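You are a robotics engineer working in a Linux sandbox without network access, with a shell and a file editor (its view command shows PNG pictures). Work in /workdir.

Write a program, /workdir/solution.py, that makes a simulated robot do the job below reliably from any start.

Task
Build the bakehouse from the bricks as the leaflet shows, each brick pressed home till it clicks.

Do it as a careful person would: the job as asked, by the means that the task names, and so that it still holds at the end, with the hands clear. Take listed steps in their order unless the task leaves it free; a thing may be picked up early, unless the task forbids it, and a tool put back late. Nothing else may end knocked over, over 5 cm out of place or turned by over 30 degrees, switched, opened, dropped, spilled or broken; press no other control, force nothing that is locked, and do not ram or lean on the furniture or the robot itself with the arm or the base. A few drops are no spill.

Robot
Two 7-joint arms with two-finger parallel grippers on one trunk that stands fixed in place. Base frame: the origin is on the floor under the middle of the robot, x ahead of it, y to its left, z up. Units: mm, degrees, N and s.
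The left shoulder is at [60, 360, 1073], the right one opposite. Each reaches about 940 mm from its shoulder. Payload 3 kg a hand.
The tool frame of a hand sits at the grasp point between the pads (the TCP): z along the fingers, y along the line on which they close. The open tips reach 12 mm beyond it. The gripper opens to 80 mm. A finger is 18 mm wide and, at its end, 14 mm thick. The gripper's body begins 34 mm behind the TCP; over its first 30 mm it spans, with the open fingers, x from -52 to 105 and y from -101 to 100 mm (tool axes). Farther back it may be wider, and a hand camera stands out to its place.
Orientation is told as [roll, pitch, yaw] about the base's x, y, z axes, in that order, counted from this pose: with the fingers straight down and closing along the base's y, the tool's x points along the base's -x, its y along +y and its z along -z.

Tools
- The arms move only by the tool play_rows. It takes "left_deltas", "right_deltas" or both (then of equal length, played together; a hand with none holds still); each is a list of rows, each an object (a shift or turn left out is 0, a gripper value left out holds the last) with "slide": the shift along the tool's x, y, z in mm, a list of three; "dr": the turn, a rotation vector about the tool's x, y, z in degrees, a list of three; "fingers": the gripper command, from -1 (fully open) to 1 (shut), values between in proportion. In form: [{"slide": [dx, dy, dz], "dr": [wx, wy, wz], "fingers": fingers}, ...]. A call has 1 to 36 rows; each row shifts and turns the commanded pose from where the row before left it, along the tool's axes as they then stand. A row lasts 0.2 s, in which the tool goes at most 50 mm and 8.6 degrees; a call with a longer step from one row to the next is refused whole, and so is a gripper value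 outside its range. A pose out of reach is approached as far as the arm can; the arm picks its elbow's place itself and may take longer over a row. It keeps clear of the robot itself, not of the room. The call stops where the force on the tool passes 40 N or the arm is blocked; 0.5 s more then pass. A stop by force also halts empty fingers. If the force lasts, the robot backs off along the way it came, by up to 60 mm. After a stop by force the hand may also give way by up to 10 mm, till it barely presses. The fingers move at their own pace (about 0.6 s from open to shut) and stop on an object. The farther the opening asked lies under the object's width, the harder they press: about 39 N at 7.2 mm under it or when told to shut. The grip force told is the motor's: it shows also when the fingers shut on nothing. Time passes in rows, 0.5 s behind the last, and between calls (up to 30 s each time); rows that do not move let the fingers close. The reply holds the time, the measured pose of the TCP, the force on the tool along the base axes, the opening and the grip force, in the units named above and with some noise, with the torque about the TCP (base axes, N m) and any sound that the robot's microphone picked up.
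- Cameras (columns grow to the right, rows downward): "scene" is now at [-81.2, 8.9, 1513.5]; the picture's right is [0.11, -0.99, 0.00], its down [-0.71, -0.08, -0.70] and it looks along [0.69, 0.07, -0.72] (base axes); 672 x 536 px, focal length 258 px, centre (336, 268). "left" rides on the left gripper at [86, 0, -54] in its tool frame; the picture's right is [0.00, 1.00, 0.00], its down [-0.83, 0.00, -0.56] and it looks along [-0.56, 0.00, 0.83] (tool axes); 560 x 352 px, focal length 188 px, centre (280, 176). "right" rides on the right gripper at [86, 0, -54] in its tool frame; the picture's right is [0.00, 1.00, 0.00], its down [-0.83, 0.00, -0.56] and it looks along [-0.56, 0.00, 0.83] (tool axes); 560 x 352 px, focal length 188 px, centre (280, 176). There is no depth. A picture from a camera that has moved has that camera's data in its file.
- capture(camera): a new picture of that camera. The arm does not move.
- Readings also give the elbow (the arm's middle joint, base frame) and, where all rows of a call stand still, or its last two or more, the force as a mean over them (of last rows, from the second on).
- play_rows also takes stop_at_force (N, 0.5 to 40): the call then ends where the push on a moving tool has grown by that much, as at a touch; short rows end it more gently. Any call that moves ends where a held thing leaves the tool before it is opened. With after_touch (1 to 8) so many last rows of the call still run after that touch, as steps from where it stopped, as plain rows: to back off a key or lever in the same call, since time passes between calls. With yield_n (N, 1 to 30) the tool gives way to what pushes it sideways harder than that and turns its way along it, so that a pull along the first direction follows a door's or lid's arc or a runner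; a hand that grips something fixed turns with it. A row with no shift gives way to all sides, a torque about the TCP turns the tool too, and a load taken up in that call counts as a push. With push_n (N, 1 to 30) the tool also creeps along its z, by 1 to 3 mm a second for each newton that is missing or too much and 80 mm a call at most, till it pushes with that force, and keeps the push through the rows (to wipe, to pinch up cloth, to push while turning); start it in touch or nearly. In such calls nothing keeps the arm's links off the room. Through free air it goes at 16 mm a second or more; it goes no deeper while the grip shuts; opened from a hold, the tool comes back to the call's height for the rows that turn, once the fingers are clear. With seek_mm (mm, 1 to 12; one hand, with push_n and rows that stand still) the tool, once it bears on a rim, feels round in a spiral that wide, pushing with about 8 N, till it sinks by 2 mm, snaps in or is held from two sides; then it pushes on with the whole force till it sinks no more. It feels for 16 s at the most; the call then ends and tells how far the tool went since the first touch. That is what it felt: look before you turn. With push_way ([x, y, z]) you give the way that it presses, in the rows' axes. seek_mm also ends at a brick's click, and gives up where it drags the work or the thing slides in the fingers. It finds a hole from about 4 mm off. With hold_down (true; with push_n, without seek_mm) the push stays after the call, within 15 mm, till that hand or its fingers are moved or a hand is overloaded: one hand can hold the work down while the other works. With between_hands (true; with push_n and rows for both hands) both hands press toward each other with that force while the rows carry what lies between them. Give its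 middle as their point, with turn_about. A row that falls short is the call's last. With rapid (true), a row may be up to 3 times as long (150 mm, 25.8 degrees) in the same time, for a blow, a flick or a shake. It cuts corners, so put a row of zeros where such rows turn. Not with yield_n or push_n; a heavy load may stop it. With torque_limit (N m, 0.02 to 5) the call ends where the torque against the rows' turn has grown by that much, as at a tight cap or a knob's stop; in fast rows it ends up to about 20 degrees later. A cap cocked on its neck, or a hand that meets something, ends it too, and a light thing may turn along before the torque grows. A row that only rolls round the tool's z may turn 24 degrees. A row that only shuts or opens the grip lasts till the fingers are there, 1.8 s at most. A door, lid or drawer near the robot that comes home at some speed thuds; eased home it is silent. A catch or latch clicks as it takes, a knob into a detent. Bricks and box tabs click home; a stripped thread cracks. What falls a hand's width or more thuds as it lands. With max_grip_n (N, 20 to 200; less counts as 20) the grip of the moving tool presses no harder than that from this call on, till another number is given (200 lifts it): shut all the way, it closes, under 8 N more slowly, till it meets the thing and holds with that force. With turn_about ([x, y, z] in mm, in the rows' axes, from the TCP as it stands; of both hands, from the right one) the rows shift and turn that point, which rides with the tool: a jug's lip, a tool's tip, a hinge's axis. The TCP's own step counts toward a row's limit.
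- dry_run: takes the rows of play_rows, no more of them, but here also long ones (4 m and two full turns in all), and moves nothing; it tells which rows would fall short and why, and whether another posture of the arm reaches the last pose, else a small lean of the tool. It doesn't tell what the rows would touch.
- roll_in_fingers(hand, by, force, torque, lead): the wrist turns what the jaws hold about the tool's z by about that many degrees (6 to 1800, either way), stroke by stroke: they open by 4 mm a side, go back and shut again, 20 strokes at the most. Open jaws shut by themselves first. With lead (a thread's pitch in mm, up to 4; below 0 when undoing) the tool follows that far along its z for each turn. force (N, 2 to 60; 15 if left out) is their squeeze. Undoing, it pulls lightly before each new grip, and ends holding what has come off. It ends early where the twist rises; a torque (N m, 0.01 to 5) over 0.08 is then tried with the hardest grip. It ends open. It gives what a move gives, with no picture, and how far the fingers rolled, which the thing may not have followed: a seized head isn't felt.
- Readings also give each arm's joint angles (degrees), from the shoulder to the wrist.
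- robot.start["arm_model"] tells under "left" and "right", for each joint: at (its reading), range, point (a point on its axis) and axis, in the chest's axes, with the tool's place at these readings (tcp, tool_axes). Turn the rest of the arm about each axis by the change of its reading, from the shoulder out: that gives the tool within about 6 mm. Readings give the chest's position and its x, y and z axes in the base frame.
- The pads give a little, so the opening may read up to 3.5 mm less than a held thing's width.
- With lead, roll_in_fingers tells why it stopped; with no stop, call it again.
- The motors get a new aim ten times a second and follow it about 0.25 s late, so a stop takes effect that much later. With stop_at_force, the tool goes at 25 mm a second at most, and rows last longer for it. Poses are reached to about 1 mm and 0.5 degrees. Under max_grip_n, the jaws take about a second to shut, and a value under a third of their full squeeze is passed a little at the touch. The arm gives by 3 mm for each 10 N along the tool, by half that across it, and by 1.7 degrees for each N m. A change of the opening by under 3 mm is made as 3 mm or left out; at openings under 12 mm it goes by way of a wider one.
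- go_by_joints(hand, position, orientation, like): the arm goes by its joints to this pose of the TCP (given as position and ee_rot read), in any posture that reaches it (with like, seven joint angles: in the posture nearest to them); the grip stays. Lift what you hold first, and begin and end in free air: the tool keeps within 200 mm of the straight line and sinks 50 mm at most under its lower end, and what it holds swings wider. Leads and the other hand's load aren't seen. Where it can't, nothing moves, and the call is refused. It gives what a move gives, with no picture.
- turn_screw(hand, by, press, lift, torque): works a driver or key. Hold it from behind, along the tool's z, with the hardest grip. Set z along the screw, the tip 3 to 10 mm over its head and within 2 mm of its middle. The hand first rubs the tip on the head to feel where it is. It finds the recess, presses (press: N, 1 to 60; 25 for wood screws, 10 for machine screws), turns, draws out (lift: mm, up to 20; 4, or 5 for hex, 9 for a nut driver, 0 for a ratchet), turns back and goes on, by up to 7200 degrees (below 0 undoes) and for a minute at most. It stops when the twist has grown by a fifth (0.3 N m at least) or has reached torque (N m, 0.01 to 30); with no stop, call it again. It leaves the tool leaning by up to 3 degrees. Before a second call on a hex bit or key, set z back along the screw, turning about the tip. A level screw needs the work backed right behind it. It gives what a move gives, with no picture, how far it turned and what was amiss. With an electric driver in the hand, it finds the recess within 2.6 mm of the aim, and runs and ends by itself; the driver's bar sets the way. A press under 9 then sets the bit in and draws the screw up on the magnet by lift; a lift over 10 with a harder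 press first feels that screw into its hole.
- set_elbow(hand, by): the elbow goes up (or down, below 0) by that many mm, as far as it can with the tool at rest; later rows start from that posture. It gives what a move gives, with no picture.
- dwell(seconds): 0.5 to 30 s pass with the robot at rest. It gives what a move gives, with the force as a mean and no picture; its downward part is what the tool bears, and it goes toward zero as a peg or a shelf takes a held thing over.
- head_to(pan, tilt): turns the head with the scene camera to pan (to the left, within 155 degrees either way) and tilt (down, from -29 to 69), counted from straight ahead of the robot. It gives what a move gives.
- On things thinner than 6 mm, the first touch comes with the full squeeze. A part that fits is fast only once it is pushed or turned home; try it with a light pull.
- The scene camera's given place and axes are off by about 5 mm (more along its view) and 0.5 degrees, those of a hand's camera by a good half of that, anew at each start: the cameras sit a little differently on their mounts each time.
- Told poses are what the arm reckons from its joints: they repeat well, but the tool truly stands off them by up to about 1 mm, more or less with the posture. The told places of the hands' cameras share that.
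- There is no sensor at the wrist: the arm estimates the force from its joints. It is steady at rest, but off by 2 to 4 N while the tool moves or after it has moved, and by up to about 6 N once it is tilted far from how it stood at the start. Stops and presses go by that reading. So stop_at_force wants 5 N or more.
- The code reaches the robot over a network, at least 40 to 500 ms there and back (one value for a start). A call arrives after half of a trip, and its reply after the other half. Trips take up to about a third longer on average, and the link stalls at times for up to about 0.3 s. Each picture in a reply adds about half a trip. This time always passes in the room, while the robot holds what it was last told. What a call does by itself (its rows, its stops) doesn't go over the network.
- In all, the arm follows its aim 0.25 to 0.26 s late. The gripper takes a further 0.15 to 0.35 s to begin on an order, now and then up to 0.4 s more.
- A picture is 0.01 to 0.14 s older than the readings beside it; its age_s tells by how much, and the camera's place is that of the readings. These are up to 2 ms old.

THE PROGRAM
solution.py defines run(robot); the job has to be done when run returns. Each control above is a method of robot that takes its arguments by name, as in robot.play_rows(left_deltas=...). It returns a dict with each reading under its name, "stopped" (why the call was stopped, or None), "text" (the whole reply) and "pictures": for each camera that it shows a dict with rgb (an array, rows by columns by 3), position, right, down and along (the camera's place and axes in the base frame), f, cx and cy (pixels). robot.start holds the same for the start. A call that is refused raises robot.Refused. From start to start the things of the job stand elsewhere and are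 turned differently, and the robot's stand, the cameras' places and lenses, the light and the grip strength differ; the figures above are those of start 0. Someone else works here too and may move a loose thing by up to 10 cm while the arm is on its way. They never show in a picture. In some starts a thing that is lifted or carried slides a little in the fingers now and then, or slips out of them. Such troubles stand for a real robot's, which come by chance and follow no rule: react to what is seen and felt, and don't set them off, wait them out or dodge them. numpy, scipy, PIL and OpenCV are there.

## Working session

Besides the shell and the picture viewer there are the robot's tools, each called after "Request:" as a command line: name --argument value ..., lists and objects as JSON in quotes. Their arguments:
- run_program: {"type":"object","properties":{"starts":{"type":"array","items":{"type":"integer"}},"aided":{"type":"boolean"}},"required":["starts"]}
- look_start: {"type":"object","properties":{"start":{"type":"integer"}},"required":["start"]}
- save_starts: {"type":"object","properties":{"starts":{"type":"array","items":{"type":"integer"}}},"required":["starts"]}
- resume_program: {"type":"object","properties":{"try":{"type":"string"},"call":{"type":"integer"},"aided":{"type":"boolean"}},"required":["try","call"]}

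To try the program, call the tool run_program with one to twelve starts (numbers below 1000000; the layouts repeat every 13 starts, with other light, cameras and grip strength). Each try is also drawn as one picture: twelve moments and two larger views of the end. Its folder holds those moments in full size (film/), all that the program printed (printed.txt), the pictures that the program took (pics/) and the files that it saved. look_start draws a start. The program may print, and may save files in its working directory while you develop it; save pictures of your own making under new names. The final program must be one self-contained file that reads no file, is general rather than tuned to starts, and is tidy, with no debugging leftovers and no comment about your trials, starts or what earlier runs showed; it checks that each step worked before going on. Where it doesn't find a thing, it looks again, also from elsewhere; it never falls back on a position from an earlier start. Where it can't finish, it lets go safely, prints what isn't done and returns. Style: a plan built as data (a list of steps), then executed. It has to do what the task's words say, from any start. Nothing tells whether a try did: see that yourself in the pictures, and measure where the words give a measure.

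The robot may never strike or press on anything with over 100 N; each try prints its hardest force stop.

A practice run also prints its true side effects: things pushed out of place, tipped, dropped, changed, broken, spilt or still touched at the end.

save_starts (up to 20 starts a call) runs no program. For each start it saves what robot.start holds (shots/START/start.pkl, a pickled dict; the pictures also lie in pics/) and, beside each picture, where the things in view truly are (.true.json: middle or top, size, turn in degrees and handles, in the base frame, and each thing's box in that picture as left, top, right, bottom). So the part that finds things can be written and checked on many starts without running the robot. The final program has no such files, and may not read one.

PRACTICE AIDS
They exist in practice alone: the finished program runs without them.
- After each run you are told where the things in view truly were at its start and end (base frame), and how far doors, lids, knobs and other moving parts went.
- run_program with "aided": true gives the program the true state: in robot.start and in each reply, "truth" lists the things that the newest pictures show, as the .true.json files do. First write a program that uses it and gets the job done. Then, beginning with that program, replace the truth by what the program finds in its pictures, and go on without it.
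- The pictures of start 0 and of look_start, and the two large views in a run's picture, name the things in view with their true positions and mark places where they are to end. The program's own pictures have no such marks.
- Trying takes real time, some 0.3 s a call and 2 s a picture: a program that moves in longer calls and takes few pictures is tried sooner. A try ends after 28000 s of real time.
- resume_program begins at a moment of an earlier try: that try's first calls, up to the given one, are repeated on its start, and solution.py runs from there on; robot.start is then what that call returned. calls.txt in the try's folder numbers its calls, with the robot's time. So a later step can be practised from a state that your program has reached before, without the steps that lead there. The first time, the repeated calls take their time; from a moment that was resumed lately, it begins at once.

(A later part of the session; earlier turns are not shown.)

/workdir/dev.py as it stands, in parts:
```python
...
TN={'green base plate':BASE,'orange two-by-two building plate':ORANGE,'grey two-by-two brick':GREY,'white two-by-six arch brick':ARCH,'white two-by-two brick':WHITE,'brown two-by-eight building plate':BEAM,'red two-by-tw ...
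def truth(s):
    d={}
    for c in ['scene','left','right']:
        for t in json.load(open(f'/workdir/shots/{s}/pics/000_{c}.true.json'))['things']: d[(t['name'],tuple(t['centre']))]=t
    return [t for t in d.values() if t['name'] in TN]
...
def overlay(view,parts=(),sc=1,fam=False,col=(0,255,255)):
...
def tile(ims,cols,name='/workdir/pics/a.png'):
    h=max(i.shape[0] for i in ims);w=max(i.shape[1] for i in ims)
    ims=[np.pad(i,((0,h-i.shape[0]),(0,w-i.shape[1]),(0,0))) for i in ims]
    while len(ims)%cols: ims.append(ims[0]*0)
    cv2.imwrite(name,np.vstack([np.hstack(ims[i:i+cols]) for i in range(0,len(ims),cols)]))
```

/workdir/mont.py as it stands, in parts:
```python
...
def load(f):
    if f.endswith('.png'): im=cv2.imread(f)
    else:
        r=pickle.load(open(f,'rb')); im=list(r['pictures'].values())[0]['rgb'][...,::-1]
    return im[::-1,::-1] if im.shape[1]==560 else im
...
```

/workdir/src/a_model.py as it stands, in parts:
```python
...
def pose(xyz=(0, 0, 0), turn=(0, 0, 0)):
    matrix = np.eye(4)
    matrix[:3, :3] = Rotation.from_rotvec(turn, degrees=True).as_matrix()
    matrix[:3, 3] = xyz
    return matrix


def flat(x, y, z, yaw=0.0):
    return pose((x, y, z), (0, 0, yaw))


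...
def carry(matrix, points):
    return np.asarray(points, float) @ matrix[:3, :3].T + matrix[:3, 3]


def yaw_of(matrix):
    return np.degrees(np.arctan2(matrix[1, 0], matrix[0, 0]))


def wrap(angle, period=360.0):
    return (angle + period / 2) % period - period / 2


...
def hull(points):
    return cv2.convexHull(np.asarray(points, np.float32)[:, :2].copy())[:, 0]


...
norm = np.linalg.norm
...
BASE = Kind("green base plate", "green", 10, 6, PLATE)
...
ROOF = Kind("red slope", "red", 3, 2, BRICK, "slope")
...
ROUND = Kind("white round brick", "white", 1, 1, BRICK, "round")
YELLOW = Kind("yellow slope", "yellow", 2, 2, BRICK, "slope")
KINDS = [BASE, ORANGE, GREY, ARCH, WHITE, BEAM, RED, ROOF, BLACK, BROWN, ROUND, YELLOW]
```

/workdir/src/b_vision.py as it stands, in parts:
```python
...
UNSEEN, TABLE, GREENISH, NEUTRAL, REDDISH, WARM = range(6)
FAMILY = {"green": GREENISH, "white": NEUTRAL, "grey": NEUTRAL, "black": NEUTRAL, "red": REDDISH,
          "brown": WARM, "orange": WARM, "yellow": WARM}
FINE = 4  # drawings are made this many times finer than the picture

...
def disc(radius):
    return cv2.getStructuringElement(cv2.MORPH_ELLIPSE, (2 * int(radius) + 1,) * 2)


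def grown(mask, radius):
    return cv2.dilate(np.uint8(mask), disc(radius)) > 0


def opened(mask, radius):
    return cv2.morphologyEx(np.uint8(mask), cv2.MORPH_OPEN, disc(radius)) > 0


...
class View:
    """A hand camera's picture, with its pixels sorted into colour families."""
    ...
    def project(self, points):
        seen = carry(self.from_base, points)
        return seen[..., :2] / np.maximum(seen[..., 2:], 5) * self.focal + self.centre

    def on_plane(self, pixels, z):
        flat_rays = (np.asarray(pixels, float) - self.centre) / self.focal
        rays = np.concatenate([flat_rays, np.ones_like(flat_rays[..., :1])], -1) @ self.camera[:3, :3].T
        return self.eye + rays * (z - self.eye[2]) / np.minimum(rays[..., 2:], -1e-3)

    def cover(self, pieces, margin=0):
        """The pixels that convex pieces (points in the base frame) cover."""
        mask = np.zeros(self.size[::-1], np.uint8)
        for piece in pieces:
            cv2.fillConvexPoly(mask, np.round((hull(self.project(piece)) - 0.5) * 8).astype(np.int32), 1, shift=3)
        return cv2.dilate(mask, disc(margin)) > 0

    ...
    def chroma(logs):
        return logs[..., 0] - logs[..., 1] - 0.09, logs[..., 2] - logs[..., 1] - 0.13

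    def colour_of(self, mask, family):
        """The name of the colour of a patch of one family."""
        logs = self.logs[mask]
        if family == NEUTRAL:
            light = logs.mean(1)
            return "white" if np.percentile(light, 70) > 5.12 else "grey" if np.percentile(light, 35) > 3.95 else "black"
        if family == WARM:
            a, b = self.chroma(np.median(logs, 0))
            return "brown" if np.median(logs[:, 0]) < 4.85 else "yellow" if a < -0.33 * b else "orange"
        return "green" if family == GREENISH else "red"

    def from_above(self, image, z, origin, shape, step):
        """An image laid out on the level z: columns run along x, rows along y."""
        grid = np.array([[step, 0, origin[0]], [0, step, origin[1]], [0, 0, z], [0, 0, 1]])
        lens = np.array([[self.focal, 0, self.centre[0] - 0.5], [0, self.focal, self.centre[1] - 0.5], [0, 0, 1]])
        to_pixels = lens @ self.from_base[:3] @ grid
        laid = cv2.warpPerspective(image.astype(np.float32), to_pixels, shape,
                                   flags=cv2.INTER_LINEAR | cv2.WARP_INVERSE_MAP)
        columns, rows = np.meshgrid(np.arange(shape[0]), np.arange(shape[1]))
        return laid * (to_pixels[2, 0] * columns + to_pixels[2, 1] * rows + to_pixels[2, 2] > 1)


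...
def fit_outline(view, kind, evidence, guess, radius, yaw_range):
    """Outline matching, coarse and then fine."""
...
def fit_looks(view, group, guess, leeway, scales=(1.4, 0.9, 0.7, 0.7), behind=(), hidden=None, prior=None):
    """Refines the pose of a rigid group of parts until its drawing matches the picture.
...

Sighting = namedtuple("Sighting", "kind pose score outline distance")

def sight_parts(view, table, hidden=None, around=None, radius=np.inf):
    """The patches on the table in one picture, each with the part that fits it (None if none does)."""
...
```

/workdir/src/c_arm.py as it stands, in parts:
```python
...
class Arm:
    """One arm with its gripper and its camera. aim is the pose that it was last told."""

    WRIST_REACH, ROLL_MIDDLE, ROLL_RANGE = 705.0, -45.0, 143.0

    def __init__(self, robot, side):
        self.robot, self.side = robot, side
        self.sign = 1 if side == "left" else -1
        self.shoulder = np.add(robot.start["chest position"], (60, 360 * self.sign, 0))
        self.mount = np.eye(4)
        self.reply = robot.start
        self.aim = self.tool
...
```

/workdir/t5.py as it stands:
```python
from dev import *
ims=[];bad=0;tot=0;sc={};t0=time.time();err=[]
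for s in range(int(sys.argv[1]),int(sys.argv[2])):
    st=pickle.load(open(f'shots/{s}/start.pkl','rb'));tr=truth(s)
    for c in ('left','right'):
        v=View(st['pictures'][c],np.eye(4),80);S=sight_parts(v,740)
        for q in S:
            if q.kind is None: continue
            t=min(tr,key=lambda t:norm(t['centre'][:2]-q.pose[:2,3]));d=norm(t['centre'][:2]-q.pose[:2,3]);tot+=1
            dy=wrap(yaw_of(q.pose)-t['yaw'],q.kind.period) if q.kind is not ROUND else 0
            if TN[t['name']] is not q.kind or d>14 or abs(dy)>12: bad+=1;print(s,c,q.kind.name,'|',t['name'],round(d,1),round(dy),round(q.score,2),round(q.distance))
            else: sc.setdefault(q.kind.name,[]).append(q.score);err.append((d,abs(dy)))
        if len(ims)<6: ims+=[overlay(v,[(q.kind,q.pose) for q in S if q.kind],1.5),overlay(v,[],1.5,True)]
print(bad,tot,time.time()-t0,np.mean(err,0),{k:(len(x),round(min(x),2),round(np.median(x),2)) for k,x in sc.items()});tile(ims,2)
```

Request:
run_program --starts '[3,15,36]' --aided true

```text
start 3: the program ran to its end; ended at 93 s after 44 calls; force stops 0; side effects: none; picture: runs/011_start3/film.png
truly, at the start (base frame, mm): green base plate middle [715.0, 6.0, 745.0], turned -6.0 degrees; orange two-by-two building plate middle [669.0, 259.0, 745.0], turned 178.0 degrees; grey two-by-two brick middle [628.0, -456.0, 752.0], turned -81.0 degrees; grey two-by-two brick middle [730.0, -133.0, 752.0], turned -87.0 degrees; white two-by-six arch brick middle [619.0, 354.0, 752.0], turned -90.0 degrees; white two-by-two brick middle [722.0, -220.0, 752.0], turned -178.0 degrees; white two-by-two brick middle [787.0, 298.0, 752.0], turned 47.0 degrees; brown two-by-eight building plate middle [821.0, 155.0,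 745.0], turned 164.0 degrees; red two-by-two brick middle [877.0, -172.0, 752.0], turned -152.0 degrees; red two-by-three sloped brick middle [855.0, -241.0, 752.0], turned 144.0 degrees; red two-by-three sloped brick middle [925.0, -285.0, 752.0], turned -97.0 degrees; black two-by-two brick middle [647.0, -334.0, 752.0], turned 69.0 degrees; brown two-by-two brick middle [612.0, 202.0, 752.0], turned -44.0 degrees; yellow two-by-two sloped brick middle [934.0, -492.0, 752.0], turned 133.0 degrees; white round brick middle [583.0, -1.0, 752.0], turned 141.0 degrees
truly, at the end (base frame, mm): green base plate middle [773.0, -2.0, 745.0], turned -7.0 degrees; orange two-by-two building plate middle [669.0, 259.0, 745.0], turned 178.0 degrees; grey two-by-two brick middle [628.0, -456.0, 752.0], turned -81.0 degrees; grey two-by-two brick middle [730.0, -133.0, 752.0], turned -87.0 degrees; white two-by-six arch brick middle [619.0, 354.0, 752.0], turned -90.0 degrees; white two-by-two brick middle [722.0, -220.0, 752.0], turned -178.0 degrees; white two-by-two brick middle [787.0, 298.0, 752.0], turned 47.0 degrees; brown two-by-eight building plate middle [821.0, 155.0, 745.0], turned 164.0 degrees; red two-by-two brick middle [877.0, -172.0, 752.0], turned -152.0 degrees; red two-by-three sloped brick middle [855.0, -241.0, 752.0], turned 144.0 degrees; red two-by-three sloped brick middle [925.0, -285.0, 752.0], turned -97.0 degrees; black two-by-two brick middle [647.0, -334.0, 752.0], turned 69.0 degrees; brown two-by-two brick middle [612.0, 202.0, 752.0], turned -44.0 degrees; yellow two-by-two sloped brick middle [934.0, -492.0, 752.0], turned 133.0 degrees; white round brick middle [583.0, -1.0, 752.0], turned 141.0 degrees
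left [-31.0, 20.8, 13.7, 131.6, -49.8, -8.2, -148.3] -189
left [30.6, 20.5, -28.3, 132.8, -41.3, -8.3, -130.4] -171
left [54.5, 27.5, -33.3, 122.6, -30.5, 2.6, -121.6] -156
green base plate [51.6, 60.6, -34.1, 72.6, 35.5, 57.2, 6.2] 22 46 [-0.3 -0.1 -0.5 -0.   0.  -0.1]
orange two-by-two buil [16.7, 34.3, -7.3, 111.7, 6.9, 34.2, -177.4] -173 173 [ 0.4  0.4 -0.7  0.2  0.2  0.3]
white two-by-six arch  [28.2, 30.5, -25.9, 123.8, 25.6, 30.8, -106.7] -89 231 [-0.6  0.2  0.9 -0.1  0.  -0.2]
white two-by-two brick [35.9, 62.4, -44.2, 77.3, 46.0, 58.8, 30.4] 52 61 [ 0.1 -0.1  0.5 -0.1 -0.1 -0. ]
brown two-by-eight bui [18.0, 66.2, -5.5, 52.1, 5.5, 61.9, -183.0] -181 3 [-0.3  0.3  0.3  0.2  0.   0.1]
brown two-by-two brick [53.2, 35.9, -36.0, 119.8, 36.1, 35.2, -52.0] -28 216 [ 0.1 -0.1  0.5 -0.3 -0.1 -0.1]
right [-31.9, 20.9, 14.7, 131.6, -49.4, -7.9, -149.0] -189
right [29.8, 20.2, -27.8, 133.2, -41.5, -8.4, -130.6] -171
right [54.2, 27.3, -33.1, 122.8, -30.6, 2.6, -121.4] -156
green base plate [36.0, 57.2, -11.0, 76.8, -13.3, 27.7, -130.4] -146 53 [-0.2  0.9 -0.5 -0.2 -0.2  0.1]
grey two-by-two brick [40.7, 44.6, -50.4, 117.6, 52.2, 43.5, 38.0] 71 214 [ 0.2 -1.  -0.2 -0.1  0.2  0.1]
grey two-by-two brick [33.2, 48.7, -17.6, 87.2, 18.4, 46.8, -84.4] -74 83 [-0.3  0.9 -0.2 -0.  -0.2 -0. ]
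white two-by-two brick [12.4, 42.0, -0.6, 97.0, 0.9, 40.8, -170.7] -170 114 [-0.9  0.5 -0.2  0.2  0.2 -0. ]
unreachable red two-by-two brick
red two-by-three slope [26.1, 61.9, -22.2, 70.9, -0.3, 34.0, -125.8] -135 38 [-0.6 -0.   0.2  0.  -0.4  0.2]
red two-by-three slope [11.0, 70.1, -10.3, 61.0, -8.3, 11.1, -154.6] -168 17 [-0.5  0.6 -0.9 -0.  -0.3  0. ]
black two-by-two brick [32.6, 34.9, -29.4, 117.5, 29.6, 34.8, -86.4] -66 202 [ 0.5  0.9  0.3  0.1 -0.  -0.2]
unreachable yellow two-by-two sloped brick
white round brick [47.4, 37.2, -13.3, 107.5, 13.2, 36.8, -115.0] -107 156 [-0.3  0.8  0.6 -0.1  0.1 -0.1]

start 15: the program ran to its end; ended at 98 s after 44 calls; force stops 0; side effects: none; picture: runs/011_start15/film.png
truly, at the start (base frame, mm): green base plate middle [749.0, -118.0, 745.0], turned 90.0 degrees; orange two-by-two building plate middle [738.0, 216.0, 745.0], turned 73.0 degrees; grey two-by-two brick middle [887.0, -268.0, 752.0], turned 36.0 degrees; grey two-by-two brick middle [727.0, -347.0, 752.0], turned 41.0 degrees; white two-by-six arch brick middle [888.0, -133.0, 752.0], turned -75.0 degrees; white two-by-two brick middle [616.0, -310.0, 752.0], turned -132.0 degrees; white two-by-two brick middle [655.0, 27.0, 752.0], turned 174.0 degrees; brown two-by-eight building plate middle [910.0, 169.0, 745.0], turned 153.0 degrees; red two-by-two brick middle [801.0, -406.0, 752.0], turned 173.0 degrees; red two-by-three sloped brick middle [680.0, -425.0, 752.0], turned 115.0 degrees; red two-by-three sloped brick middle [603.0, -415.0, 752.0], turned 1.0 degrees; black two-by-two brick middle [650.0, -501.0, 752.0], turned 97.0 degrees; brown two-by-two brick middle [659.0, 263.0, 752.0], turned 10.0 degrees; yellow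 two-by-two sloped brick middle [689.0, -264.0, 752.0], turned -67.0 degrees; white round brick middle [796.0, 190.0, 752.0], turned -148.0 degrees
truly, at the end (base frame, mm): green base plate middle [749.0, -118.0, 745.0], turned 90.0 degrees; orange two-by-two building plate middle [767.0, 285.0, 745.0], turned 75.0 degrees; grey two-by-two brick middle [887.0, -268.0, 752.0], turned 36.0 degrees; grey two-by-two brick middle [727.0, -347.0, 752.0], turned 41.0 degrees; white two-by-six arch brick middle [888.0, -133.0, 752.0], turned -75.0 degrees; white two-by-two brick middle [616.0, -310.0, 752.0], turned -132.0 degrees; white two-by-two brick middle [655.0, 27.0, 752.0], turned 174.0 degrees; brown two-by-eight building plate middle [910.0, 169.0, 745.0], turned 153.0 degrees; red two-by-two brick middle [801.0, -406.0, 752.0], turned 173.0 degrees; red two-by-three sloped brick middle [680.0, -425.0, 752.0], turned 115.0 degrees; red two-by-three sloped brick middle [603.0, -415.0, 752.0], turned 1.0 degrees; black two-by-two brick middle [650.0, -501.0, 752.0], turned 97.0 degrees; brown two-by-two brick middle [659.0, 263.0, 752.0], turned 10.0 degrees; yellow two-by-two sloped brick middle [689.0, -264.0, 752.0], turned -67.0 degrees; white round brick middle [796.0, 190.0, 752.0], turned -148.0 degrees
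left [-31.9, 20.8, 14.6, 131.5, -49.7, -7.8, -148.6] -189
left [29.7, 20.3, -27.9, 132.9, -42.4, -8.3, -129.7] -171
left [53.9, 27.2, -32.8, 122.6, -31.6, 2.9, -120.5] -156
orange two-by-two buil [51.0, 60.0, -50.0, 88.7, 52.6, 56.9, 57.9] 85 97 [-0.5  0.6 -0.7  0.2  0.2 -0.1]
white two-by-two brick [34.8, 43.2, -6.3, 95.0, 6.2, 42.4, -160.4] -157 109 [-0.3 -0.8 -0.5  0.2 -0.1  0. ]
unreachable brown two-by-eight building plate
brown two-by-two brick [51.4, 44.1, -43.7, 111.4, 45.0, 43.0, -9.0] 19 183 [-0.2 -0.6 -0.8  0.2 -0.1 -0.1]
white round brick [23.0, 57.8, -14.8, 69.3, 15.1, 54.8, -141.9] -135 35 [-0.1  0.3 -0.3  0.2  0.1 -0. ]
right [-33.1, 21.3, 15.2, 130.6, -55.1, -7.8, -143.9] -189
right [29.1, 20.6, -28.0, 131.7, -49.0, -8.2, -123.6] -171
right [48.1, 26.2, -27.7, 121.1, -41.7, 4.7, -112.8] -156
green base plate [28.5, 52.2, -12.0, 79.3, 12.4, 49.9, -76.8] -71 60 [ 0.   0.   0.3 -0.1  0.1  0.2]
grey two-by-two brick [26.1, 72.6, -27.6, 53.9, -16.8, 44.4, -95.2] -120 6 [-0.8 -0.5 -0.7  0.2 -0.2 -0.2]
grey two-by-two brick [22.2, 43.8, -23.5, 98.7, 24.2, 42.2, -54.2] -40 123 [ 0.5  0.   0.2  0.2 -0.2  0.2]
white two-by-six arch  [10.1, 70.5, 9.1, 53.4, -13.7, 31.8, -173.9] -180 5 [-0.9  0.4  0.4 -0.2  0.1 -0.3]
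white two-by-two brick [30.1, 29.6, -23.4, 124.3, 22.9, 29.9, -58.5] -43 232 [-0.3 -0.   0.3  0.3 -0.1  0.1]
red two-by-two brick [-4.0, 53.8, 0.6, 75.0, -0.6, 51.4, -176.4] -177 48 [-0.5  0.9  0.4 -0.  -0.2 -0.1]
red two-by-three slope [4.8, 35.4, -11.0, 110.4, 11.4, 34.9, -128.3] -121 167 [-0.1  0.3  0.   0.3  0.   0.2]
red two-by-three slope [29.7, 31.2, -33.4, 125.8, 33.2, 31.7, -29.7] -7 244 [-0.2 -1.3  0.1 -0.1 -0.   0.1]
black two-by-two brick [1.4, 33.9, -14.7, 113.9, 14.5, 33.9, -119.9] -110 183 [-0.2  0.1  0.6 -0.1  0.1  0.1]
yellow two-by-two slop [46.8, 47.0, -41.3, 104.5, 42.5, 45.3, 50.5] 76 154 [-0.3  0.4  0.3  0.1 -0.2  0.5]

start 36: the program ran to its end; ended at 84 s after 44 calls; force stops 0; side effects: none; picture: runs/011_start36/film.png
truly, at the start (base frame, mm): green base plate middle [797.0, 141.0, 745.0], turned -26.0 degrees; orange two-by-two building plate middle [620.0, 339.0, 745.0], turned -104.0 degrees; grey two-by-two brick middle [859.0, -395.0, 752.0], turned 80.0 degrees; grey two-by-two brick middle [813.0, -36.0, 752.0], turned -142.0 degrees; white two-by-six arch brick middle [754.0, -155.0, 752.0], turned 104.0 degrees; white two-by-two brick middle [673.0, -25.0, 752.0], turned -83.0 degrees; white two-by-two brick middle [665.0, 245.0, 752.0], turned -7.0 degrees; brown two-by-eight building plate middle [775.0, 345.0, 745.0], turned -7.0 degrees; red two-by-two brick middle [668.0, -232.0, 752.0], turned -131.0 degrees; red two-by-three sloped brick middle [605.0, 115.0, 752.0], turned 112.0 degrees; red two-by-three sloped brick middle [731.0, -354.0, 752.0], turned -80.0 degrees; black two-by-two brick middle [886.0, -44.0, 752.0], turned 74.0 degrees; brown two-by-two brick middle [598.0, 44.0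, 752.0], turned -174.0 degrees; yellow two-by-two sloped brick middle [852.0, -264.0, 752.0], turned -26.0 degrees; white round brick middle [620.0, -70.0, 752.0], turned -102.0 degrees
truly, at the end (base frame, mm): green base plate middle [797.0, 141.0, 745.0], turned -26.0 degrees; orange two-by-two building plate middle [620.0, 339.0, 745.0], turned -104.0 degrees; grey two-by-two brick middle [859.0, -395.0, 752.0], turned 80.0 degrees; grey two-by-two brick middle [813.0, -36.0, 752.0], turned -142.0 degrees; white two-by-six arch brick middle [754.0, -155.0, 752.0], turned 104.0 degrees; white two-by-two brick middle [673.0, -25.0, 752.0], turned -83.0 degrees; white two-by-two brick middle [665.0, 245.0, 752.0], turned -7.0 degrees; brown two-by-eight building plate middle [775.0, 345.0, 745.0], turned -7.0 degrees; red two-by-two brick middle [668.0, -232.0, 752.0], turned -131.0 degrees; red two-by-three sloped brick middle [605.0, 115.0, 752.0], turned 112.0 degrees; red two-by-three sloped brick middle [731.0, -354.0, 752.0], turned -80.0 degrees; black two-by-two brick middle [886.0, -44.0, 752.0], turned 74.0 degrees; brown two-by-two brick middle [598.0, 44.0, 752.0], turned -174.0 degrees; yellow two-by-two sloped brick middle [852.0, -264.0, 752.0], turned -26.0 degrees; white round brick middle [620.0, -70.0, 752.0], turned -102.0 degrees
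left [-32.4, 21.0, 14.8, 131.3, -51.5, -7.9, -147.1] -189
left [29.9, 20.4, -28.2, 132.8, -43.0, -8.4, -128.9] -171
left [52.5, 27.0, -31.6, 122.1, -34.7, 3.4, -118.0] -156
green base plate [32.6, 63.7, -26.8, 62.1, 28.0, 60.4, -20.5] -9 22 [ 0.4  0.5 -0.8  0.3  0.3 -0.4]
orange two-by-two buil [22.1, 28.8, -18.7, 124.1, 18.2, 29.8, -114.6] -102 229 [-1.  -0.2 -0.8  0.1 -0.1  0.2]
white two-by-two brick [44.0, 40.5, -34.3, 110.4, 35.1, 40.0, -18.5] 4 174 [ 0.6  0.  -0.4  0.2  0.1 -0.2]
brown two-by-eight bui [26.8, 54.9, -33.2, 83.1, 34.7, 52.7, -23.9] -6 75 [ 0.6 -0.5 -0.2  0.3  0.2  0.2]
red two-by-three slope [48.2, 34.4, -23.6, 115.8, 23.4, 34.2, -59.4] -44 192 [ 0.5 -0.7 -0.2 -0.2 -0.   0.1]
brown two-by-two brick [32.7, 34.7, -2.2, 110.5, 2.2, 34.6, -145.1] -144 166 [-1.1 -0.4 -0.4 -0.1  0.1  0.1]
right [-32.1, 20.8, 14.9, 131.7, -49.1, -7.7, -149.0] -189
right [29.5, 20.3, -27.6, 132.7, -42.5, -8.0, -129.6] -171
right [53.6, 27.2, -32.5, 122.4, -31.6, 3.3, -120.6] -156
grey two-by-two brick [-5.1, 56.2, 2.8, 79.7, -14.7, 19.8, -161.5] -173 62 [ 0.5 -0.3  0.3 -0.1  0.  -0.3]
unreachable grey two-by-two brick
white two-by-six arch  [21.0, 50.2, -5.8, 82.1, 5.9, 47.9, -90.3] -88 67 [ 0.2 -0.1  0.5  0.1  0.1  0.3]
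white two-by-two brick [33.0, 45.9, -5.0, 89.7, 5.1, 44.9, -70.8] -68 92 [-0.6  0.3 -0.5 -0.3  0.2  0.3]
red two-by-two brick [27.6, 35.7, -15.8, 110.9, 16.2, 35.5, -47.4] -37 169 [ 0.9  1.3 -0.1 -0.1 -0.2  0.3]
red two-by-three slope [33.7, 50.3, -38.5, 95.9, 39.7, 48.7, 58.1] 81 119 [ 0.4 -1.1  0.3  0.4  0.1  0.3]
unreachable black two-by-two brick
yellow two-by-two slop [14.1, 57.1, -8.4, 76.7, -16.6, 27.2, -129.9] -147 53 [-0.3  0.9  1.2  0.  -0.1 -0.3]
white round brick [36.9, 36.4, -10.0, 108.3, 10.0, 36.3, -57.2] -51 159 [ 1.4 -0.5  0.5 -0.2  0.1  0. ]
```

```bash
cd /workdir && sed -i 's/WRIST_REACH, ROLL_MIDDLE, ROLL_RANGE = 705.0, -45.0, 143.0/WRIST_REACH, ROLL_MIDDLE, ROLL_RANGE = 705.0, -45.0, 152.0/' src/c_arm.py && cat > t6.py <<'E'
from dev import *
ims=[];bad=0;tot=0;sc={};t0=time.time();err=[]
for f in sorted(glob.glob(sys.argv[1]+'/v*.pkl')):
    d=pickle.load(open(f,'rb'))
    if (d['tag']=='survey')!=(sys.argv[2]=='s'): continue
    tr=[t for t in d['truth'] if t['name'] in TN]
    v=View(d['pic'],np.eye(4),d['width']);S=sight_parts(v,740)
    for q in S:
        t=min(tr,key=lambda t:norm(t['centre'][:2]-q.pose[:2,3]));dd=norm(t['centre'][:2]-q.pose[:2,3]);tot+=1
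        if q.kind is None:
            if dd>40: print(f[5:],'ghost',q.pose[:2,3],round(q.distance))
            continue
        dy=wrap(yaw_of(q.pose)-t['yaw'],q.kind.period) if q.kind is not ROUND else 0
        if TN[t['name']] is not q.kind or dd>14 or abs(dy)>8: bad+=1;print(f[5:],q.kind.name,'|',t['name'],round(dd,1),round(dy),round(q.score,2),round(q.distance))
        else: sc.setdefault(q.kind.name,[]).append(q.score);err.append((dd,abs(dy)))
    if len(ims)<6: ims+=[overlay(v,[(q.kind,q.pose) for q in S if q.kind],1.2)]
print(bad,tot,time.time()-t0,np.mean(err,0),{k:(len(x),float(round(min(x),2)),float(round(np.median(x),2))) for k,x in sc.items()});tile(ims,2)
E
python t6.py 'runs/011_*' s
```

```text
011_start15/v000.pkl ghost [539.7 309.2] 343
011_start15/v000.pkl ghost [540.01 177.77] 415
011_start15/v001.pkl ghost [747.11 -68.4 ] 436
011_start15/v001.pkl ghost [879.65 -92.44] 488
011_start15/v001.pkl ghost [939.42 -47.3 ] 482
011_start15/v001.pkl ghost [539.48 385.89] 332
011_start15/v001.pkl ghost [552.17 417.26] 339
011_start15/v001.pkl ghost [926.14 517.24] 428
011_start15/v002.pkl grey brick | brown two-by-two brick 3.5 1 0.91 323
011_start15/v002.pkl ghost [940.29 -47.51] 386
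011_start15/v002.pkl ghost [540.04 231.48] 342
011_start15/v002.pkl ghost [539.92 399.35] 438
011_start15/v007.pkl ghost [ 539.64 -306.31] 344
011_start15/v007.pkl ghost [ 938.77 -114.56] 492
011_start15/v007.pkl red slope | red two-by-three sloped brick 2.6 178 0.9 270
011_start15/v007.pkl ghost [ 539.49 -235.36] 379
011_start15/v007.pkl ghost [ 539.33 -171.63] 418
011_start15/v008.pkl ghost [939.07 -79.84] 407
011_start15/v008.pkl ghost [ 540.49 -110.86] 350
011_start15/v008.pkl ghost [540.4  -36.92] 389
011_start15/v008.pkl ghost [540.26  85.64] 473
011_start15/v008.pkl ghost [942.47 116.66] 529
011_start15/v009.pkl ghost [938.66 -56.51] 362
011_start15/v009.pkl ghost [539.75  38.47] 337
011_start15/v009.pkl ghost [539.83  96.39] 363
011_start15/v009.pkl ghost [540.03 223.41] 442
011_start15/v009.pkl ghost [540.11 273.72] 478
011_start3/v000.pkl ghost [701.69  75.01] 460
011_start3/v000.pkl ghost [540.92 308.27] 341
011_start3/v000.pkl ghost [778.52  67.84] 472
011_start3/v000.pkl ghost [901.08 577.78] 360
011_start3/v000.pkl ghost [541.13 176.69] 413
011_start3/v009.pkl ghost [ 540.86 -309.73] 343
011_start3/v009.pkl grey brick | black two-by-two brick 4.0 3 0.91 297
011_start3/v009.pkl ghost [793.14 -71.26] 475
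011_start3/v009.pkl ghost [ 541.67 -177.05] 415
011_start3/v010.pkl ghost [849.21 110.65] 491
011_start3/v011.pkl ghost [625.81 287.98] 470
011_start36/v000.pkl ghost [539.82 306.91] 343
011_start36/v000.pkl ghost [935.64 645.01] 408
011_start36/v000.pkl ghost [539.9  175.66] 415
011_start36/v001.pkl ghost [ 742.14 -104.8 ] 462
011_start36/v001.pkl ghost [943.6  -82.28] 506
011_start36/v001.pkl ghost [902.31 641.49] 502
011_start36/v009.pkl ghost [ 536.4 -306.3] 346
011_start36/v009.pkl ghost [ 937.99 -653.76] 413
011_start36/v009.pkl ghost [ 933.62 -185.03] 445
011_start36/v009.pkl ghost [ 537.2  -219.72] 390
011_start36/v009.pkl ghost [ 537.32 -115.68] 459
011_start36/v010.pkl ghost [802.87  88.38] 460
011_start36/v010.pkl ghost [ 536.14 -150.71] 337
011_start36/v010.pkl ghost [546.76 -22.57] 396
011_start36/v010.pkl ghost [539.57  62.43] 457
011_start36/v010.pkl ghost [ 933.15 -180.5 ] 368
011_start36/v010.pkl ghost [ 536.87 -120.67] 348
011_start36/v011.pkl ghost [542.89 194.74] 422
011_start36/v011.pkl ghost [ 933.06 -182.2 ] 368
011_start36/v011.pkl red brick | red two-by-three sloped brick 3.3 -2 0.92 351
011_start36/v011.pkl red brick | red two-by-three sloped brick 5.1 6 0.91 376
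011_start36/v011.pkl ghost [536.27  26.64] 335
011_start36/v011.pkl ghost [537.02 261.1 ] 471
5 235 13.048746109008789 [3.78 1.16] {'white round brick': (11, 0.83, 0.86), 'brown brick': (4, 0.64, 0.68), 'orange plate': (9, 0.86, 0.94), 'white brick': (21, 0.88, 0.91), 'green base plate': (10, 0.93, 0.96), 'white arch': (9, 0.88, 0.91), 'yellow slope': (7, 0.87, 0.92), 'grey brick': (18, 0.84, 0.92), 'red brick': (10, 0.89, 0.95), 'black brick': (7, 0.84, 0.88), 'red slope': (11, 0.89, 0.94), 'long brown plate': (7, 0.77, 0.92)}
```

View /workdir/pics/a.png

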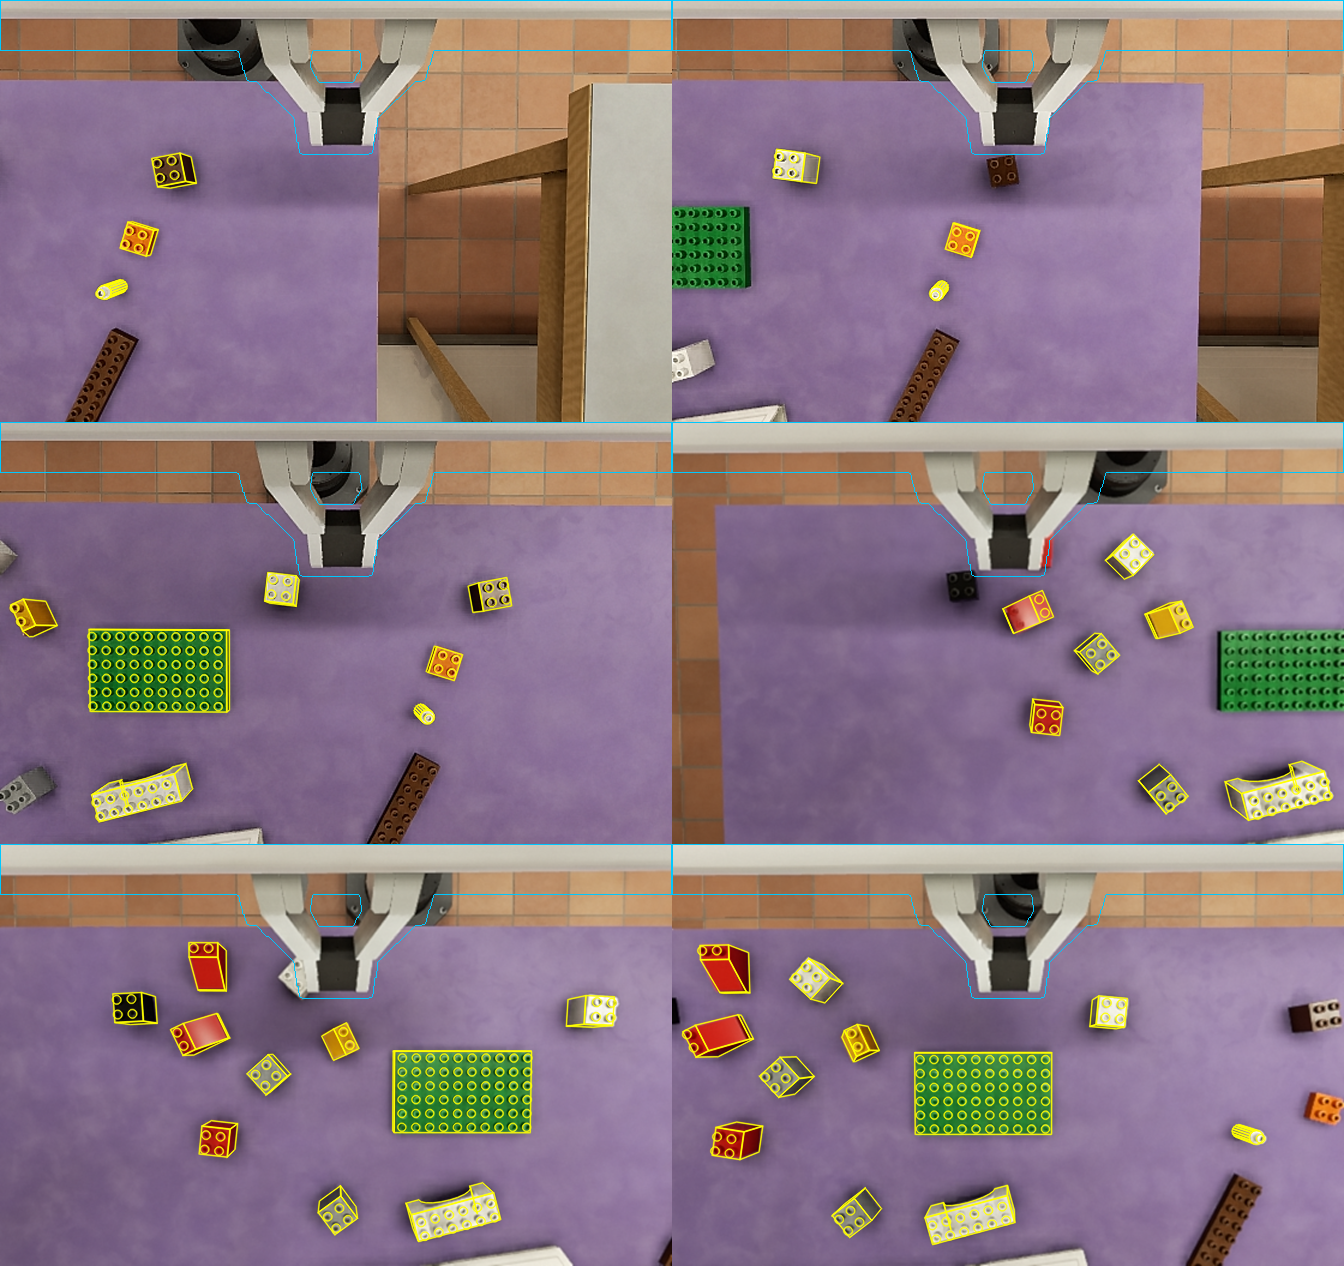

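```bash
cd /workdir && cat > t7.py <<'E'
from dev import *
rows={}
def add(v,tr):
    for t in tr:
        if t['name'] not in TN or TN[t['name']] is BASE: continue
        k=TN[t['name']];at=flat(t['centre'][0],t['centre'][1],740,t['yaw'])
        if norm(v.eye-at[:3,3])>450: continue
        m=v.cover([carry(at,k.points)])
        if m.sum()<60 or (grown(m,4)&v.hand).any() or m[0].any() or m[-1].any() or m[:,0].any() or m[:,-1].any(): continue
        fg=v.family!=TABLE
        n,lab=cv2.connectedComponents(np.uint8(fg&~v.hand));ids=np.bincount(lab[m&fg&~v.hand],minlength=1)
        if ids.max()<0.5*m.sum(): continue
        p=lab==ids.argmax()
        if p.sum()>1.5*m.sum(): continue
        inner=~grown(~p,2)
        if inner.sum()<8: continue
        ring=grown(p,9)&~grown(p,5)&~fg
        g=np.median(v.logs[ring].mean(1))
        L=v.logs[inner];l=L.mean(1)-g;a,b=v.chroma(L)
        rows.setdefault(k.colour,[]).append([*np.percentile(l,(15,50,80)),*np.percentile(a,(50,80)),np.percentile(b,50),np.percentile(b,20),np.median(L[:,0])-g,g])
for f in sorted(glob.glob('runs/011_*/v*.pkl')):
    d=pickle.load(open(f,'rb'));add(View(d['pic'],np.eye(4),d['width']),d['truth'])
for s in range(53):
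    st=pickle.load(open(f'shots/{s}/start.pkl','rb'))
    for c in ('left','right'): add(View(st['pictures'][c],np.eye(4),80),truth(s))
pickle.dump(rows,open('colrows.pkl','wb'))
print('l15 l50 l80 a50 a80 b50 b20 r50 g')
for c,r in rows.items():
    r=np.array(r);print(c,len(r));print(np.percentile(r,(0,3,50,97,100),axis=0))
E
python t7.py
```

```text
l15 l50 l80 a50 a80 b50 b20 r50 g
orange 57
[[-1.62 -0.64 -0.35  0.41  0.54 -1.57 -1.86  0.19  4.64]
 [-1.46 -0.51 -0.34  0.49  0.57 -1.41 -1.73  0.38  4.75]
 [-0.51 -0.33 -0.2   0.69  0.76 -1.19 -1.41  0.53  4.85]
 [-0.29 -0.04  0.12  0.78  1.15 -0.42 -0.54  0.67  4.99]
 [-0.17  0.04  0.18  0.8   1.23 -0.37 -0.47  0.69  4.99]]
brown 91
[[-2.18 -1.58 -1.05  0.15  0.3  -0.63 -0.83 -1.16  4.52]
 [-2.01 -1.25 -1.01  0.32  0.47 -0.61 -0.74 -0.6   4.6 ]
 [-1.23 -0.94 -0.81  0.49  0.55 -0.5  -0.6  -0.43  4.81]
 [-0.96 -0.66 -0.27  0.6   0.77 -0.15 -0.21 -0.23  4.94]
 [-0.91 -0.14  0.14  0.66  1.65 -0.07 -0.16  0.    4.98]]
white 190
[[-0.64 -0.18  0.16 -0.04 -0.03 -0.08 -0.09 -0.11  4.48]
 [-0.44  0.02  0.42 -0.02 -0.02 -0.06 -0.08  0.07  4.62]
 [ 0.39  0.58  0.63  0.01  0.02 -0.02 -0.04  0.6   4.78]
 [ 0.62  0.73  0.78  0.06  0.09  0.03  0.01  0.77  4.95]
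 [ 0.67  0.76  0.84  0.07  0.15  0.04  0.03  0.81  5.1 ]]
yellow 43
[[-1.23 -0.71 -0.34  0.19  0.27 -2.12 -2.33  0.28  4.53]
 [-1.07 -0.39 -0.18  0.2   0.28 -2.   -2.29  0.36  4.6 ]
 [-0.51 -0.21 -0.03  0.3   0.38 -1.46 -1.85  0.57  4.76]
 [-0.18  0.21  0.25  0.41  0.49 -1.14 -1.43  0.8   4.9 ]
 [-0.12  0.34  0.39  0.46  0.55 -0.9  -1.34  0.87  4.94]]
grey 80
[[-1.1  -0.55 -0.18 -0.02 -0.01 -0.04 -0.05 -0.55  4.42]
 [-1.02 -0.46  0.03 -0.01 -0.   -0.03 -0.04 -0.43  4.57]
 [-0.45  0.    0.14 -0.    0.01 -0.01 -0.02  0.02  4.76]
 [-0.03  0.15  0.26  0.01  0.05  0.04  0.    0.17  4.88]
 [ 0.14  0.25  0.35  0.02  0.08  0.08  0.01  0.26  4.94]]
red 131
[[-1.84 -1.34 -0.95  0.65  0.94 -0.3  -0.35 -0.07  4.47]
 [-1.68 -1.07 -0.79  0.98  1.29 -0.25 -0.31  0.09  4.54]
 [-1.06 -0.62 -0.49  1.55  1.75 -0.14 -0.21  0.48  4.74]
 [-0.55 -0.08  0.16  1.88  2.12 -0.04 -0.09  0.67  4.9 ]
 [-0.45  0.06  0.4   2.01  2.23  0.03 -0.04  0.78  4.97]]
black 35
[[-2.42 -2.27 -1.66 -0.02 -0.   -0.17 -0.26 -2.26  4.62]
 [-2.32 -1.91 -1.64 -0.01  0.02 -0.16 -0.22 -1.84  4.63]
 [-2.   -1.5  -1.3   0.04  0.07 -0.07 -0.12 -1.44  4.73]
 [-1.64 -0.74 -0.03  0.07  0.12  0.01 -0.04 -0.69  4.85]
 [-1.03 -0.25  0.    0.08  0.15  0.04 -0.02 -0.24  4.93]]
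```

```bash
cd /workdir && python - <<'E'
s=open('src/b_vision.py').read()
a=s.index('    def colour_of(');b=s.index('    def from_above(')
s=s[:a]+'''    def colour_of(self, patch):
        """The name of a patch's colour. Glare pales it, so its most saturated pixels give the hue."""
        inner = next(core for core in (~grown(~patch, 2), ~grown(~patch, 1), patch) if core.sum() >= min(12, patch.sum()))
        ground = grown(patch, 12) & ~grown(patch, 5) & (self.family == TABLE)
        logs = self.logs[inner] - (np.median(self.logs[ground].mean(1)) if ground.any() else 4.75)
        a, b = self.chroma(logs)
        saturation = np.hypot(a, b)
        if np.percentile(saturation, 85) < 0.3:
            dark, light = np.percentile(logs.mean(1), (15, 80))
            return "white" if light > 0.37 else "black" if dark < -1.25 else "grey"
        vivid = saturation >= np.median(saturation)
        hue = np.degrees(np.median(np.arctan2(-b[vivid], a[vivid])))
        if abs(hue) > 105:
            return "green"
        if hue < 20 and np.percentile(saturation, 85) > 0.75:
            return "red"
        if np.median(logs[:, 0]) < 0.08:
            return "brown" if hue > 0 and np.percentile(logs[:, 0], 85) > -1.0 else "black"
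        return "yellow" if hue > 70 else "orange"

'''+s[b:]
a=s.index('Sighting = namedtuple')
s=s[:a]+'''Sighting = namedtuple("Sighting", "kind pose score distance patch")


def patches_of(mask):
    mask = cv2.morphologyEx(np.uint8(mask), cv2.MORPH_CLOSE, disc(1))
    contours = cv2.findContours(np.uint8(opened(mask, 2)), cv2.RETR_EXTERNAL, cv2.CHAIN_APPROX_SIMPLE)[0]
    return [cv2.drawContours(np.zeros_like(mask), [contour], 0, 1, -1) > 0 for contour in contours]


def pixels_of(mask):
    return cv2.findNonZero(np.uint8(mask))[:, 0] + 0.5


def readings_of(view, patch, table, hidden):
    """The parts that would explain a patch, the best first."""
    outline = hull(view.on_plane(hull(pixels_of(patch)), table + 10))
    middle = flat(*(outline.max(0) + outline.min(0)) / 2, table)
    distance = norm(middle[:3, 3] - view.eye)
    if (not 120 < cv2.contourArea(outline) < 32000 or np.ptp(outline, axis=0).max() > 300
            or distance > 2.2 * (view.eye[2] - table)):
        return []
    evidence = np.where(patch, 1, np.where(hidden, 0, np.where(view.family == TABLE, -1, -0.3)))
    colour = view.colour_of(patch)
    readings = [Sighting(None, middle, 0.6, distance, patch)]
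    for kind in KINDS:
        if kind.colour == colour:
            at = fit_outline(view, kind, evidence, middle, 14, kind.period / 2)
            drawn = view.cover([carry(at, kind.points)])
            shown = drawn & (patch | ~hidden & (view.family == TABLE))
            whole = shown.sum() / (cv2.contourArea(hull(view.project(carry(at, kind.points)))) + 1)
            score = (shown & patch).sum() / (shown | patch).sum() * min(1, whole + 0.12)
            readings.append(Sighting(kind, at, score, distance, patch))
    return sorted(readings, key=lambda reading: -reading.score)


def sight_parts(view, table, hidden):
    """What lies on the table in one picture; the kind is None where no part fits a patch."""
    hidden = np.pad(hidden[1:-1, 1:-1], 1, constant_values=True)
    sightings = []
    for patch in patches_of((view.family != TABLE) & ~hidden):
        found = readings_of(view, patch, table, hidden)[:1]
        if found and found[0].score < 0.78:
            pieces = [piece for family in range(GREENISH, WARM + 1) for piece in patches_of(patch & (view.family == family))]
            split = [s for piece in pieces if len(pieces) > 1 for s in readings_of(view, piece, table, hidden)[:1]]
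            if any(s.score > found[0].score + 0.1 for s in split):
                found = split
        sightings += [s for s in found if s.kind or not grown(s.patch, 3)[hidden].any()]
    return sightings


def examine(view, sighting, table, hidden):
    """Fits a sighted part closely. Kinds and turns with a like outline are told apart by their looks."""
    trials = []
    evidence = np.where(sighting.patch, 1, np.where(hidden, 0, np.where(view.family == TABLE, -1, -0.3)))
    for reading in readings_of(view, sighting.patch, table, hidden):
        kind = reading.kind
        if kind and reading.score > sighting.score - 0.12:
            turns = (0, 180) if kind is ROOF else (0, 90, 180, 270) if kind is YELLOW else (0,)
            for turn in turns:
                guess = fit_outline(view, kind, evidence, reading.pose @ flat(0, 0, 0, turn), 6, 8)
                trials.append((kind, fit_looks(view, [(kind, np.eye(4))], guess, ON_TABLE, (1.4, 0.9), hidden=hidden)))
    kind, fit = min(trials, key=lambda trial: trial[1].misfit)
    return kind, fit_looks(view, [(kind, np.eye(4))], fit.pose, ON_TABLE, (0.8, 0.7), hidden=hidden), trials
'''
s=s.replace("FINE = 4 ","ON_TABLE = (10, 10, 0, 0, 0, 10)\nFINE = 4 ")
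s=s.replace('''FAMILY = {"green": GREENISH, "white": NEUTRAL, "grey": NEUTRAL, "black": NEUTRAL, "red": REDDISH,
          "brown": WARM, "orange": WARM, "yellow": WARM}
''','')
open('src/b_vision.py','w').write(s)
s=open('t6.py').read().replace("sight_parts(v,740)","sight_parts(v,740,v.hand)")
open('t6.py','w').write(s)
s=open('t5.py').read().replace("sight_parts(v,740)","sight_parts(v,740,v.hand)").replace("if q.kind is None: continue","if q.kind is None or q.distance>450: continue")
open('t5.py','w').write(s)
E
python t6.py 'runs/011_*' s; python t6.py 'runs/011_*' h
```

```text
011_start15/v000.pkl orange plate | brown two-by-two brick 224.4 -8 0.73 313
011_start15/v001.pkl orange plate | brown two-by-two brick 125.5 -23 0.86 312
011_start15/v001.pkl green base plate | green base plate 26.1 0 0.63 436
011_start15/v001.pkl white brick | white two-by-six arch brick 34.8 4 0.87 488
011_start15/v002.pkl black brick | white two-by-two brick 129.3 -42 0.75 312
011_start15/v007.pkl orange plate | red two-by-three sloped brick 75.6 -1 0.64 312
011_start15/v007.pkl red slope | red two-by-three sloped brick 2.6 178 0.9 270
011_start15/v008.pkl orange plate | white two-by-two brick 86.8 42 0.8 312
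011_start15/v008.pkl orange plate | white two-by-two brick 132.7 6 0.65 389
011_start15/v008.pkl ghost [552.47  13.28] 417
011_start15/v008.pkl orange plate | white two-by-two brick 138.5 6 0.81 473
011_start15/v008.pkl white round brick | white two-by-two brick 12.1 0 0.73 287
011_start15/v009.pkl black brick | white two-by-two brick 163.3 -38 0.76 313
011_start15/v009.pkl orange plate | white two-by-two brick 119.7 5 0.87 337
011_start15/v009.pkl orange plate | white two-by-two brick 137.3 6 0.64 363
011_start15/v009.pkl orange plate | brown two-by-two brick 125.6 -12 0.72 442
011_start15/v009.pkl orange plate | brown two-by-two brick 125.3 -15 0.9 478
011_start3/v000.pkl orange plate | white two-by-six arch brick 126.1 0 0.64 312
011_start3/v001.pkl orange plate | brown two-by-two brick 104.6 43 0.82 312
011_start3/v002.pkl black brick | white round brick 100.7 -5 0.76 312
011_start3/v009.pkl orange plate | grey two-by-two brick 93.4 -9 0.64 313
011_start3/v009.pkl grey brick | black two-by-two brick 4.0 3 0.92 297
011_start3/v010.pkl orange plate | black two-by-two brick 127.1 21 0.77 314
011_start3/v011.pkl black brick | white round brick 99.9 -5 0.76 312
011_start3/v011.pkl grey brick | white two-by-two brick 6.8 -5 0.62 465
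011_start3/v011.pkl yellow slope | yellow two-by-two sloped brick 11.6 176 0.7 511
011_start36/v000.pkl orange plate | orange two-by-two building plate 139.2 14 0.64 313
011_start36/v001.pkl orange plate | orange two-by-two building plate 106.3 12 0.85 312
011_start36/v002.pkl black brick | red two-by-three sloped brick 69.5 26 0.77 312
011_start36/v009.pkl orange plate | red two-by-three sloped brick 218.9 -10 0.64 313
011_start36/v010.pkl ghost [546.76 -22.57] 396
011_start36/v010.pkl orange plate | brown two-by-two brick 82.0 12 0.61 417
011_start36/v010.pkl orange plate | white round brick 99.6 12 0.8 348
011_start36/v010.pkl grey brick | white round brick 90.2 16 0.66 378
011_start36/v010.pkl orange plate | red two-by-two brick 142.5 -27 0.87 314
011_start36/v010.pkl red brick | brown two-by-two brick 6.1 1 0.65 442
011_start36/v010.pkl red slope | red two-by-two brick 3.8 -94 0.82 274
011_start36/v011.pkl black brick | white round brick 83.1 -33 0.74 313
011_start36/v011.pkl red brick | red two-by-three sloped brick 3.3 -2 0.92 351
011_start36/v011.pkl red brick | red two-by-three sloped brick 5.1 6 0.91 376
38 191 27.410991668701172 [3.85 1.16] {'brown brick': (10, 0.87, 0.91), 'orange plate': (11, 0.86, 0.94), 'white round brick': (9, 0.84, 0.87), 'long brown plate': (11, 0.86, 0.92), 'white brick': (21, 0.88, 0.92), 'yellow slope': (10, 0.87, 0.93), 'green base plate': (12, 0.96, 0.97), 'grey brick': (20, 0.84, 0.92), 'white arch': (11, 0.89, 0.91), 'black brick': (8, 0.84, 0.89), 'red brick': (10, 0.89, 0.95), 'red slope': (16, 0.89, 0.94)}
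011_start15/v006.pkl red brick | brown two-by-two brick 3.5 -2 0.9 251
011_start15/v018.pkl red brick | red two-by-three sloped brick 11.1 3 0.72 197
011_start3/v004.pkl white round brick | white two-by-two brick 17.5 0 0.72 132
011_start3/v005.pkl brown brick | brown two-by-two brick 8.0 18 0.83 266
011_start3/v008.pkl white brick | white two-by-six arch brick 34.3 -12 0.62 158
011_start36/v003.pkl grey brick | grey two-by-two brick 16.2 -3 0.88 257
011_start36/v006.pkl green base plate | green base plate 16.4 1 0.86 252
011_start36/v015.pkl red brick | red two-by-two brick 2.5 13 0.85 156
011_start36/v016.pkl red brick | red two-by-three sloped brick 3.3 1 0.83 151
011_start36/v017.pkl green base plate | yellow two-by-two sloped brick 149.2 -72 0.76 216
011_start36/v018.pkl red slope | red two-by-three sloped brick 25.3 136 0.66 271
11 128 28.93533706665039 [4.32 1.37] {'orange plate': (9, 0.61, 0.94), 'brown brick': (5, 0.86, 0.92), 'white round brick': (6, 0.86, 0.93), 'long brown plate': (9, 0.66, 0.86), 'white brick': (20, 0.7, 0.93), 'white arch': (6, 0.79, 0.92), 'green base plate': (7, 0.61, 0.95), 'grey brick': (16, 0.71, 0.91), 'red brick': (8, 0.92, 0.92), 'yellow slope': (8, 0.84, 0.93), 'red slope': (16, 0.84, 0.92), 'black brick': (7, 0.74, 0.88)}
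```

```bash
cd /workdir && python t5.py 0 53 | cut -c1-200
```

```text
0 right yellow slope | yellow two-by-two sloped brick 3.7 91 0.88 442
2 right yellow slope | yellow two-by-two sloped brick 2.0 -88 0.91 411
2 right red slope | red two-by-three sloped brick 3.1 -176 0.9 397
8 right yellow slope | yellow two-by-two sloped brick 3.4 -92 0.89 420
11 right yellow slope | yellow two-by-two sloped brick 9.1 -92 0.87 400
13 right yellow slope | yellow two-by-two sloped brick 3.0 -171 0.87 363
17 right grey brick | grey two-by-two brick 6.4 15 0.83 447
18 right yellow slope | yellow two-by-two sloped brick 3.7 87 0.88 381
19 right red slope | red two-by-three sloped brick 8.9 176 0.87 406
24 right yellow slope | yellow two-by-two sloped brick 4.1 -93 0.89 350
28 right yellow slope | yellow two-by-two sloped brick 3.9 -85 0.9 391
28 right red slope | red two-by-three sloped brick 8.4 -172 0.84 351
31 right yellow slope | yellow two-by-two sloped brick 6.7 -180 0.93 341
34 right red slope | red two-by-two brick 11.6 -85 0.93 411
39 right yellow slope | yellow two-by-two sloped brick 5.6 88 0.92 322
43 right yellow slope | yellow two-by-two sloped brick 1.0 89 0.91 420
44 right yellow slope | yellow two-by-two sloped brick 3.6 179 0.89 403
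17 441 142.10771656036377 [3.33 1.44] {'white round brick': (40, np.float64(0.8), np.float64(0.91)), 'orange plate': (40, np.float64(0.88), np.float64(0.94)), 'white brick': (65, np.float64(0.87), np.
```

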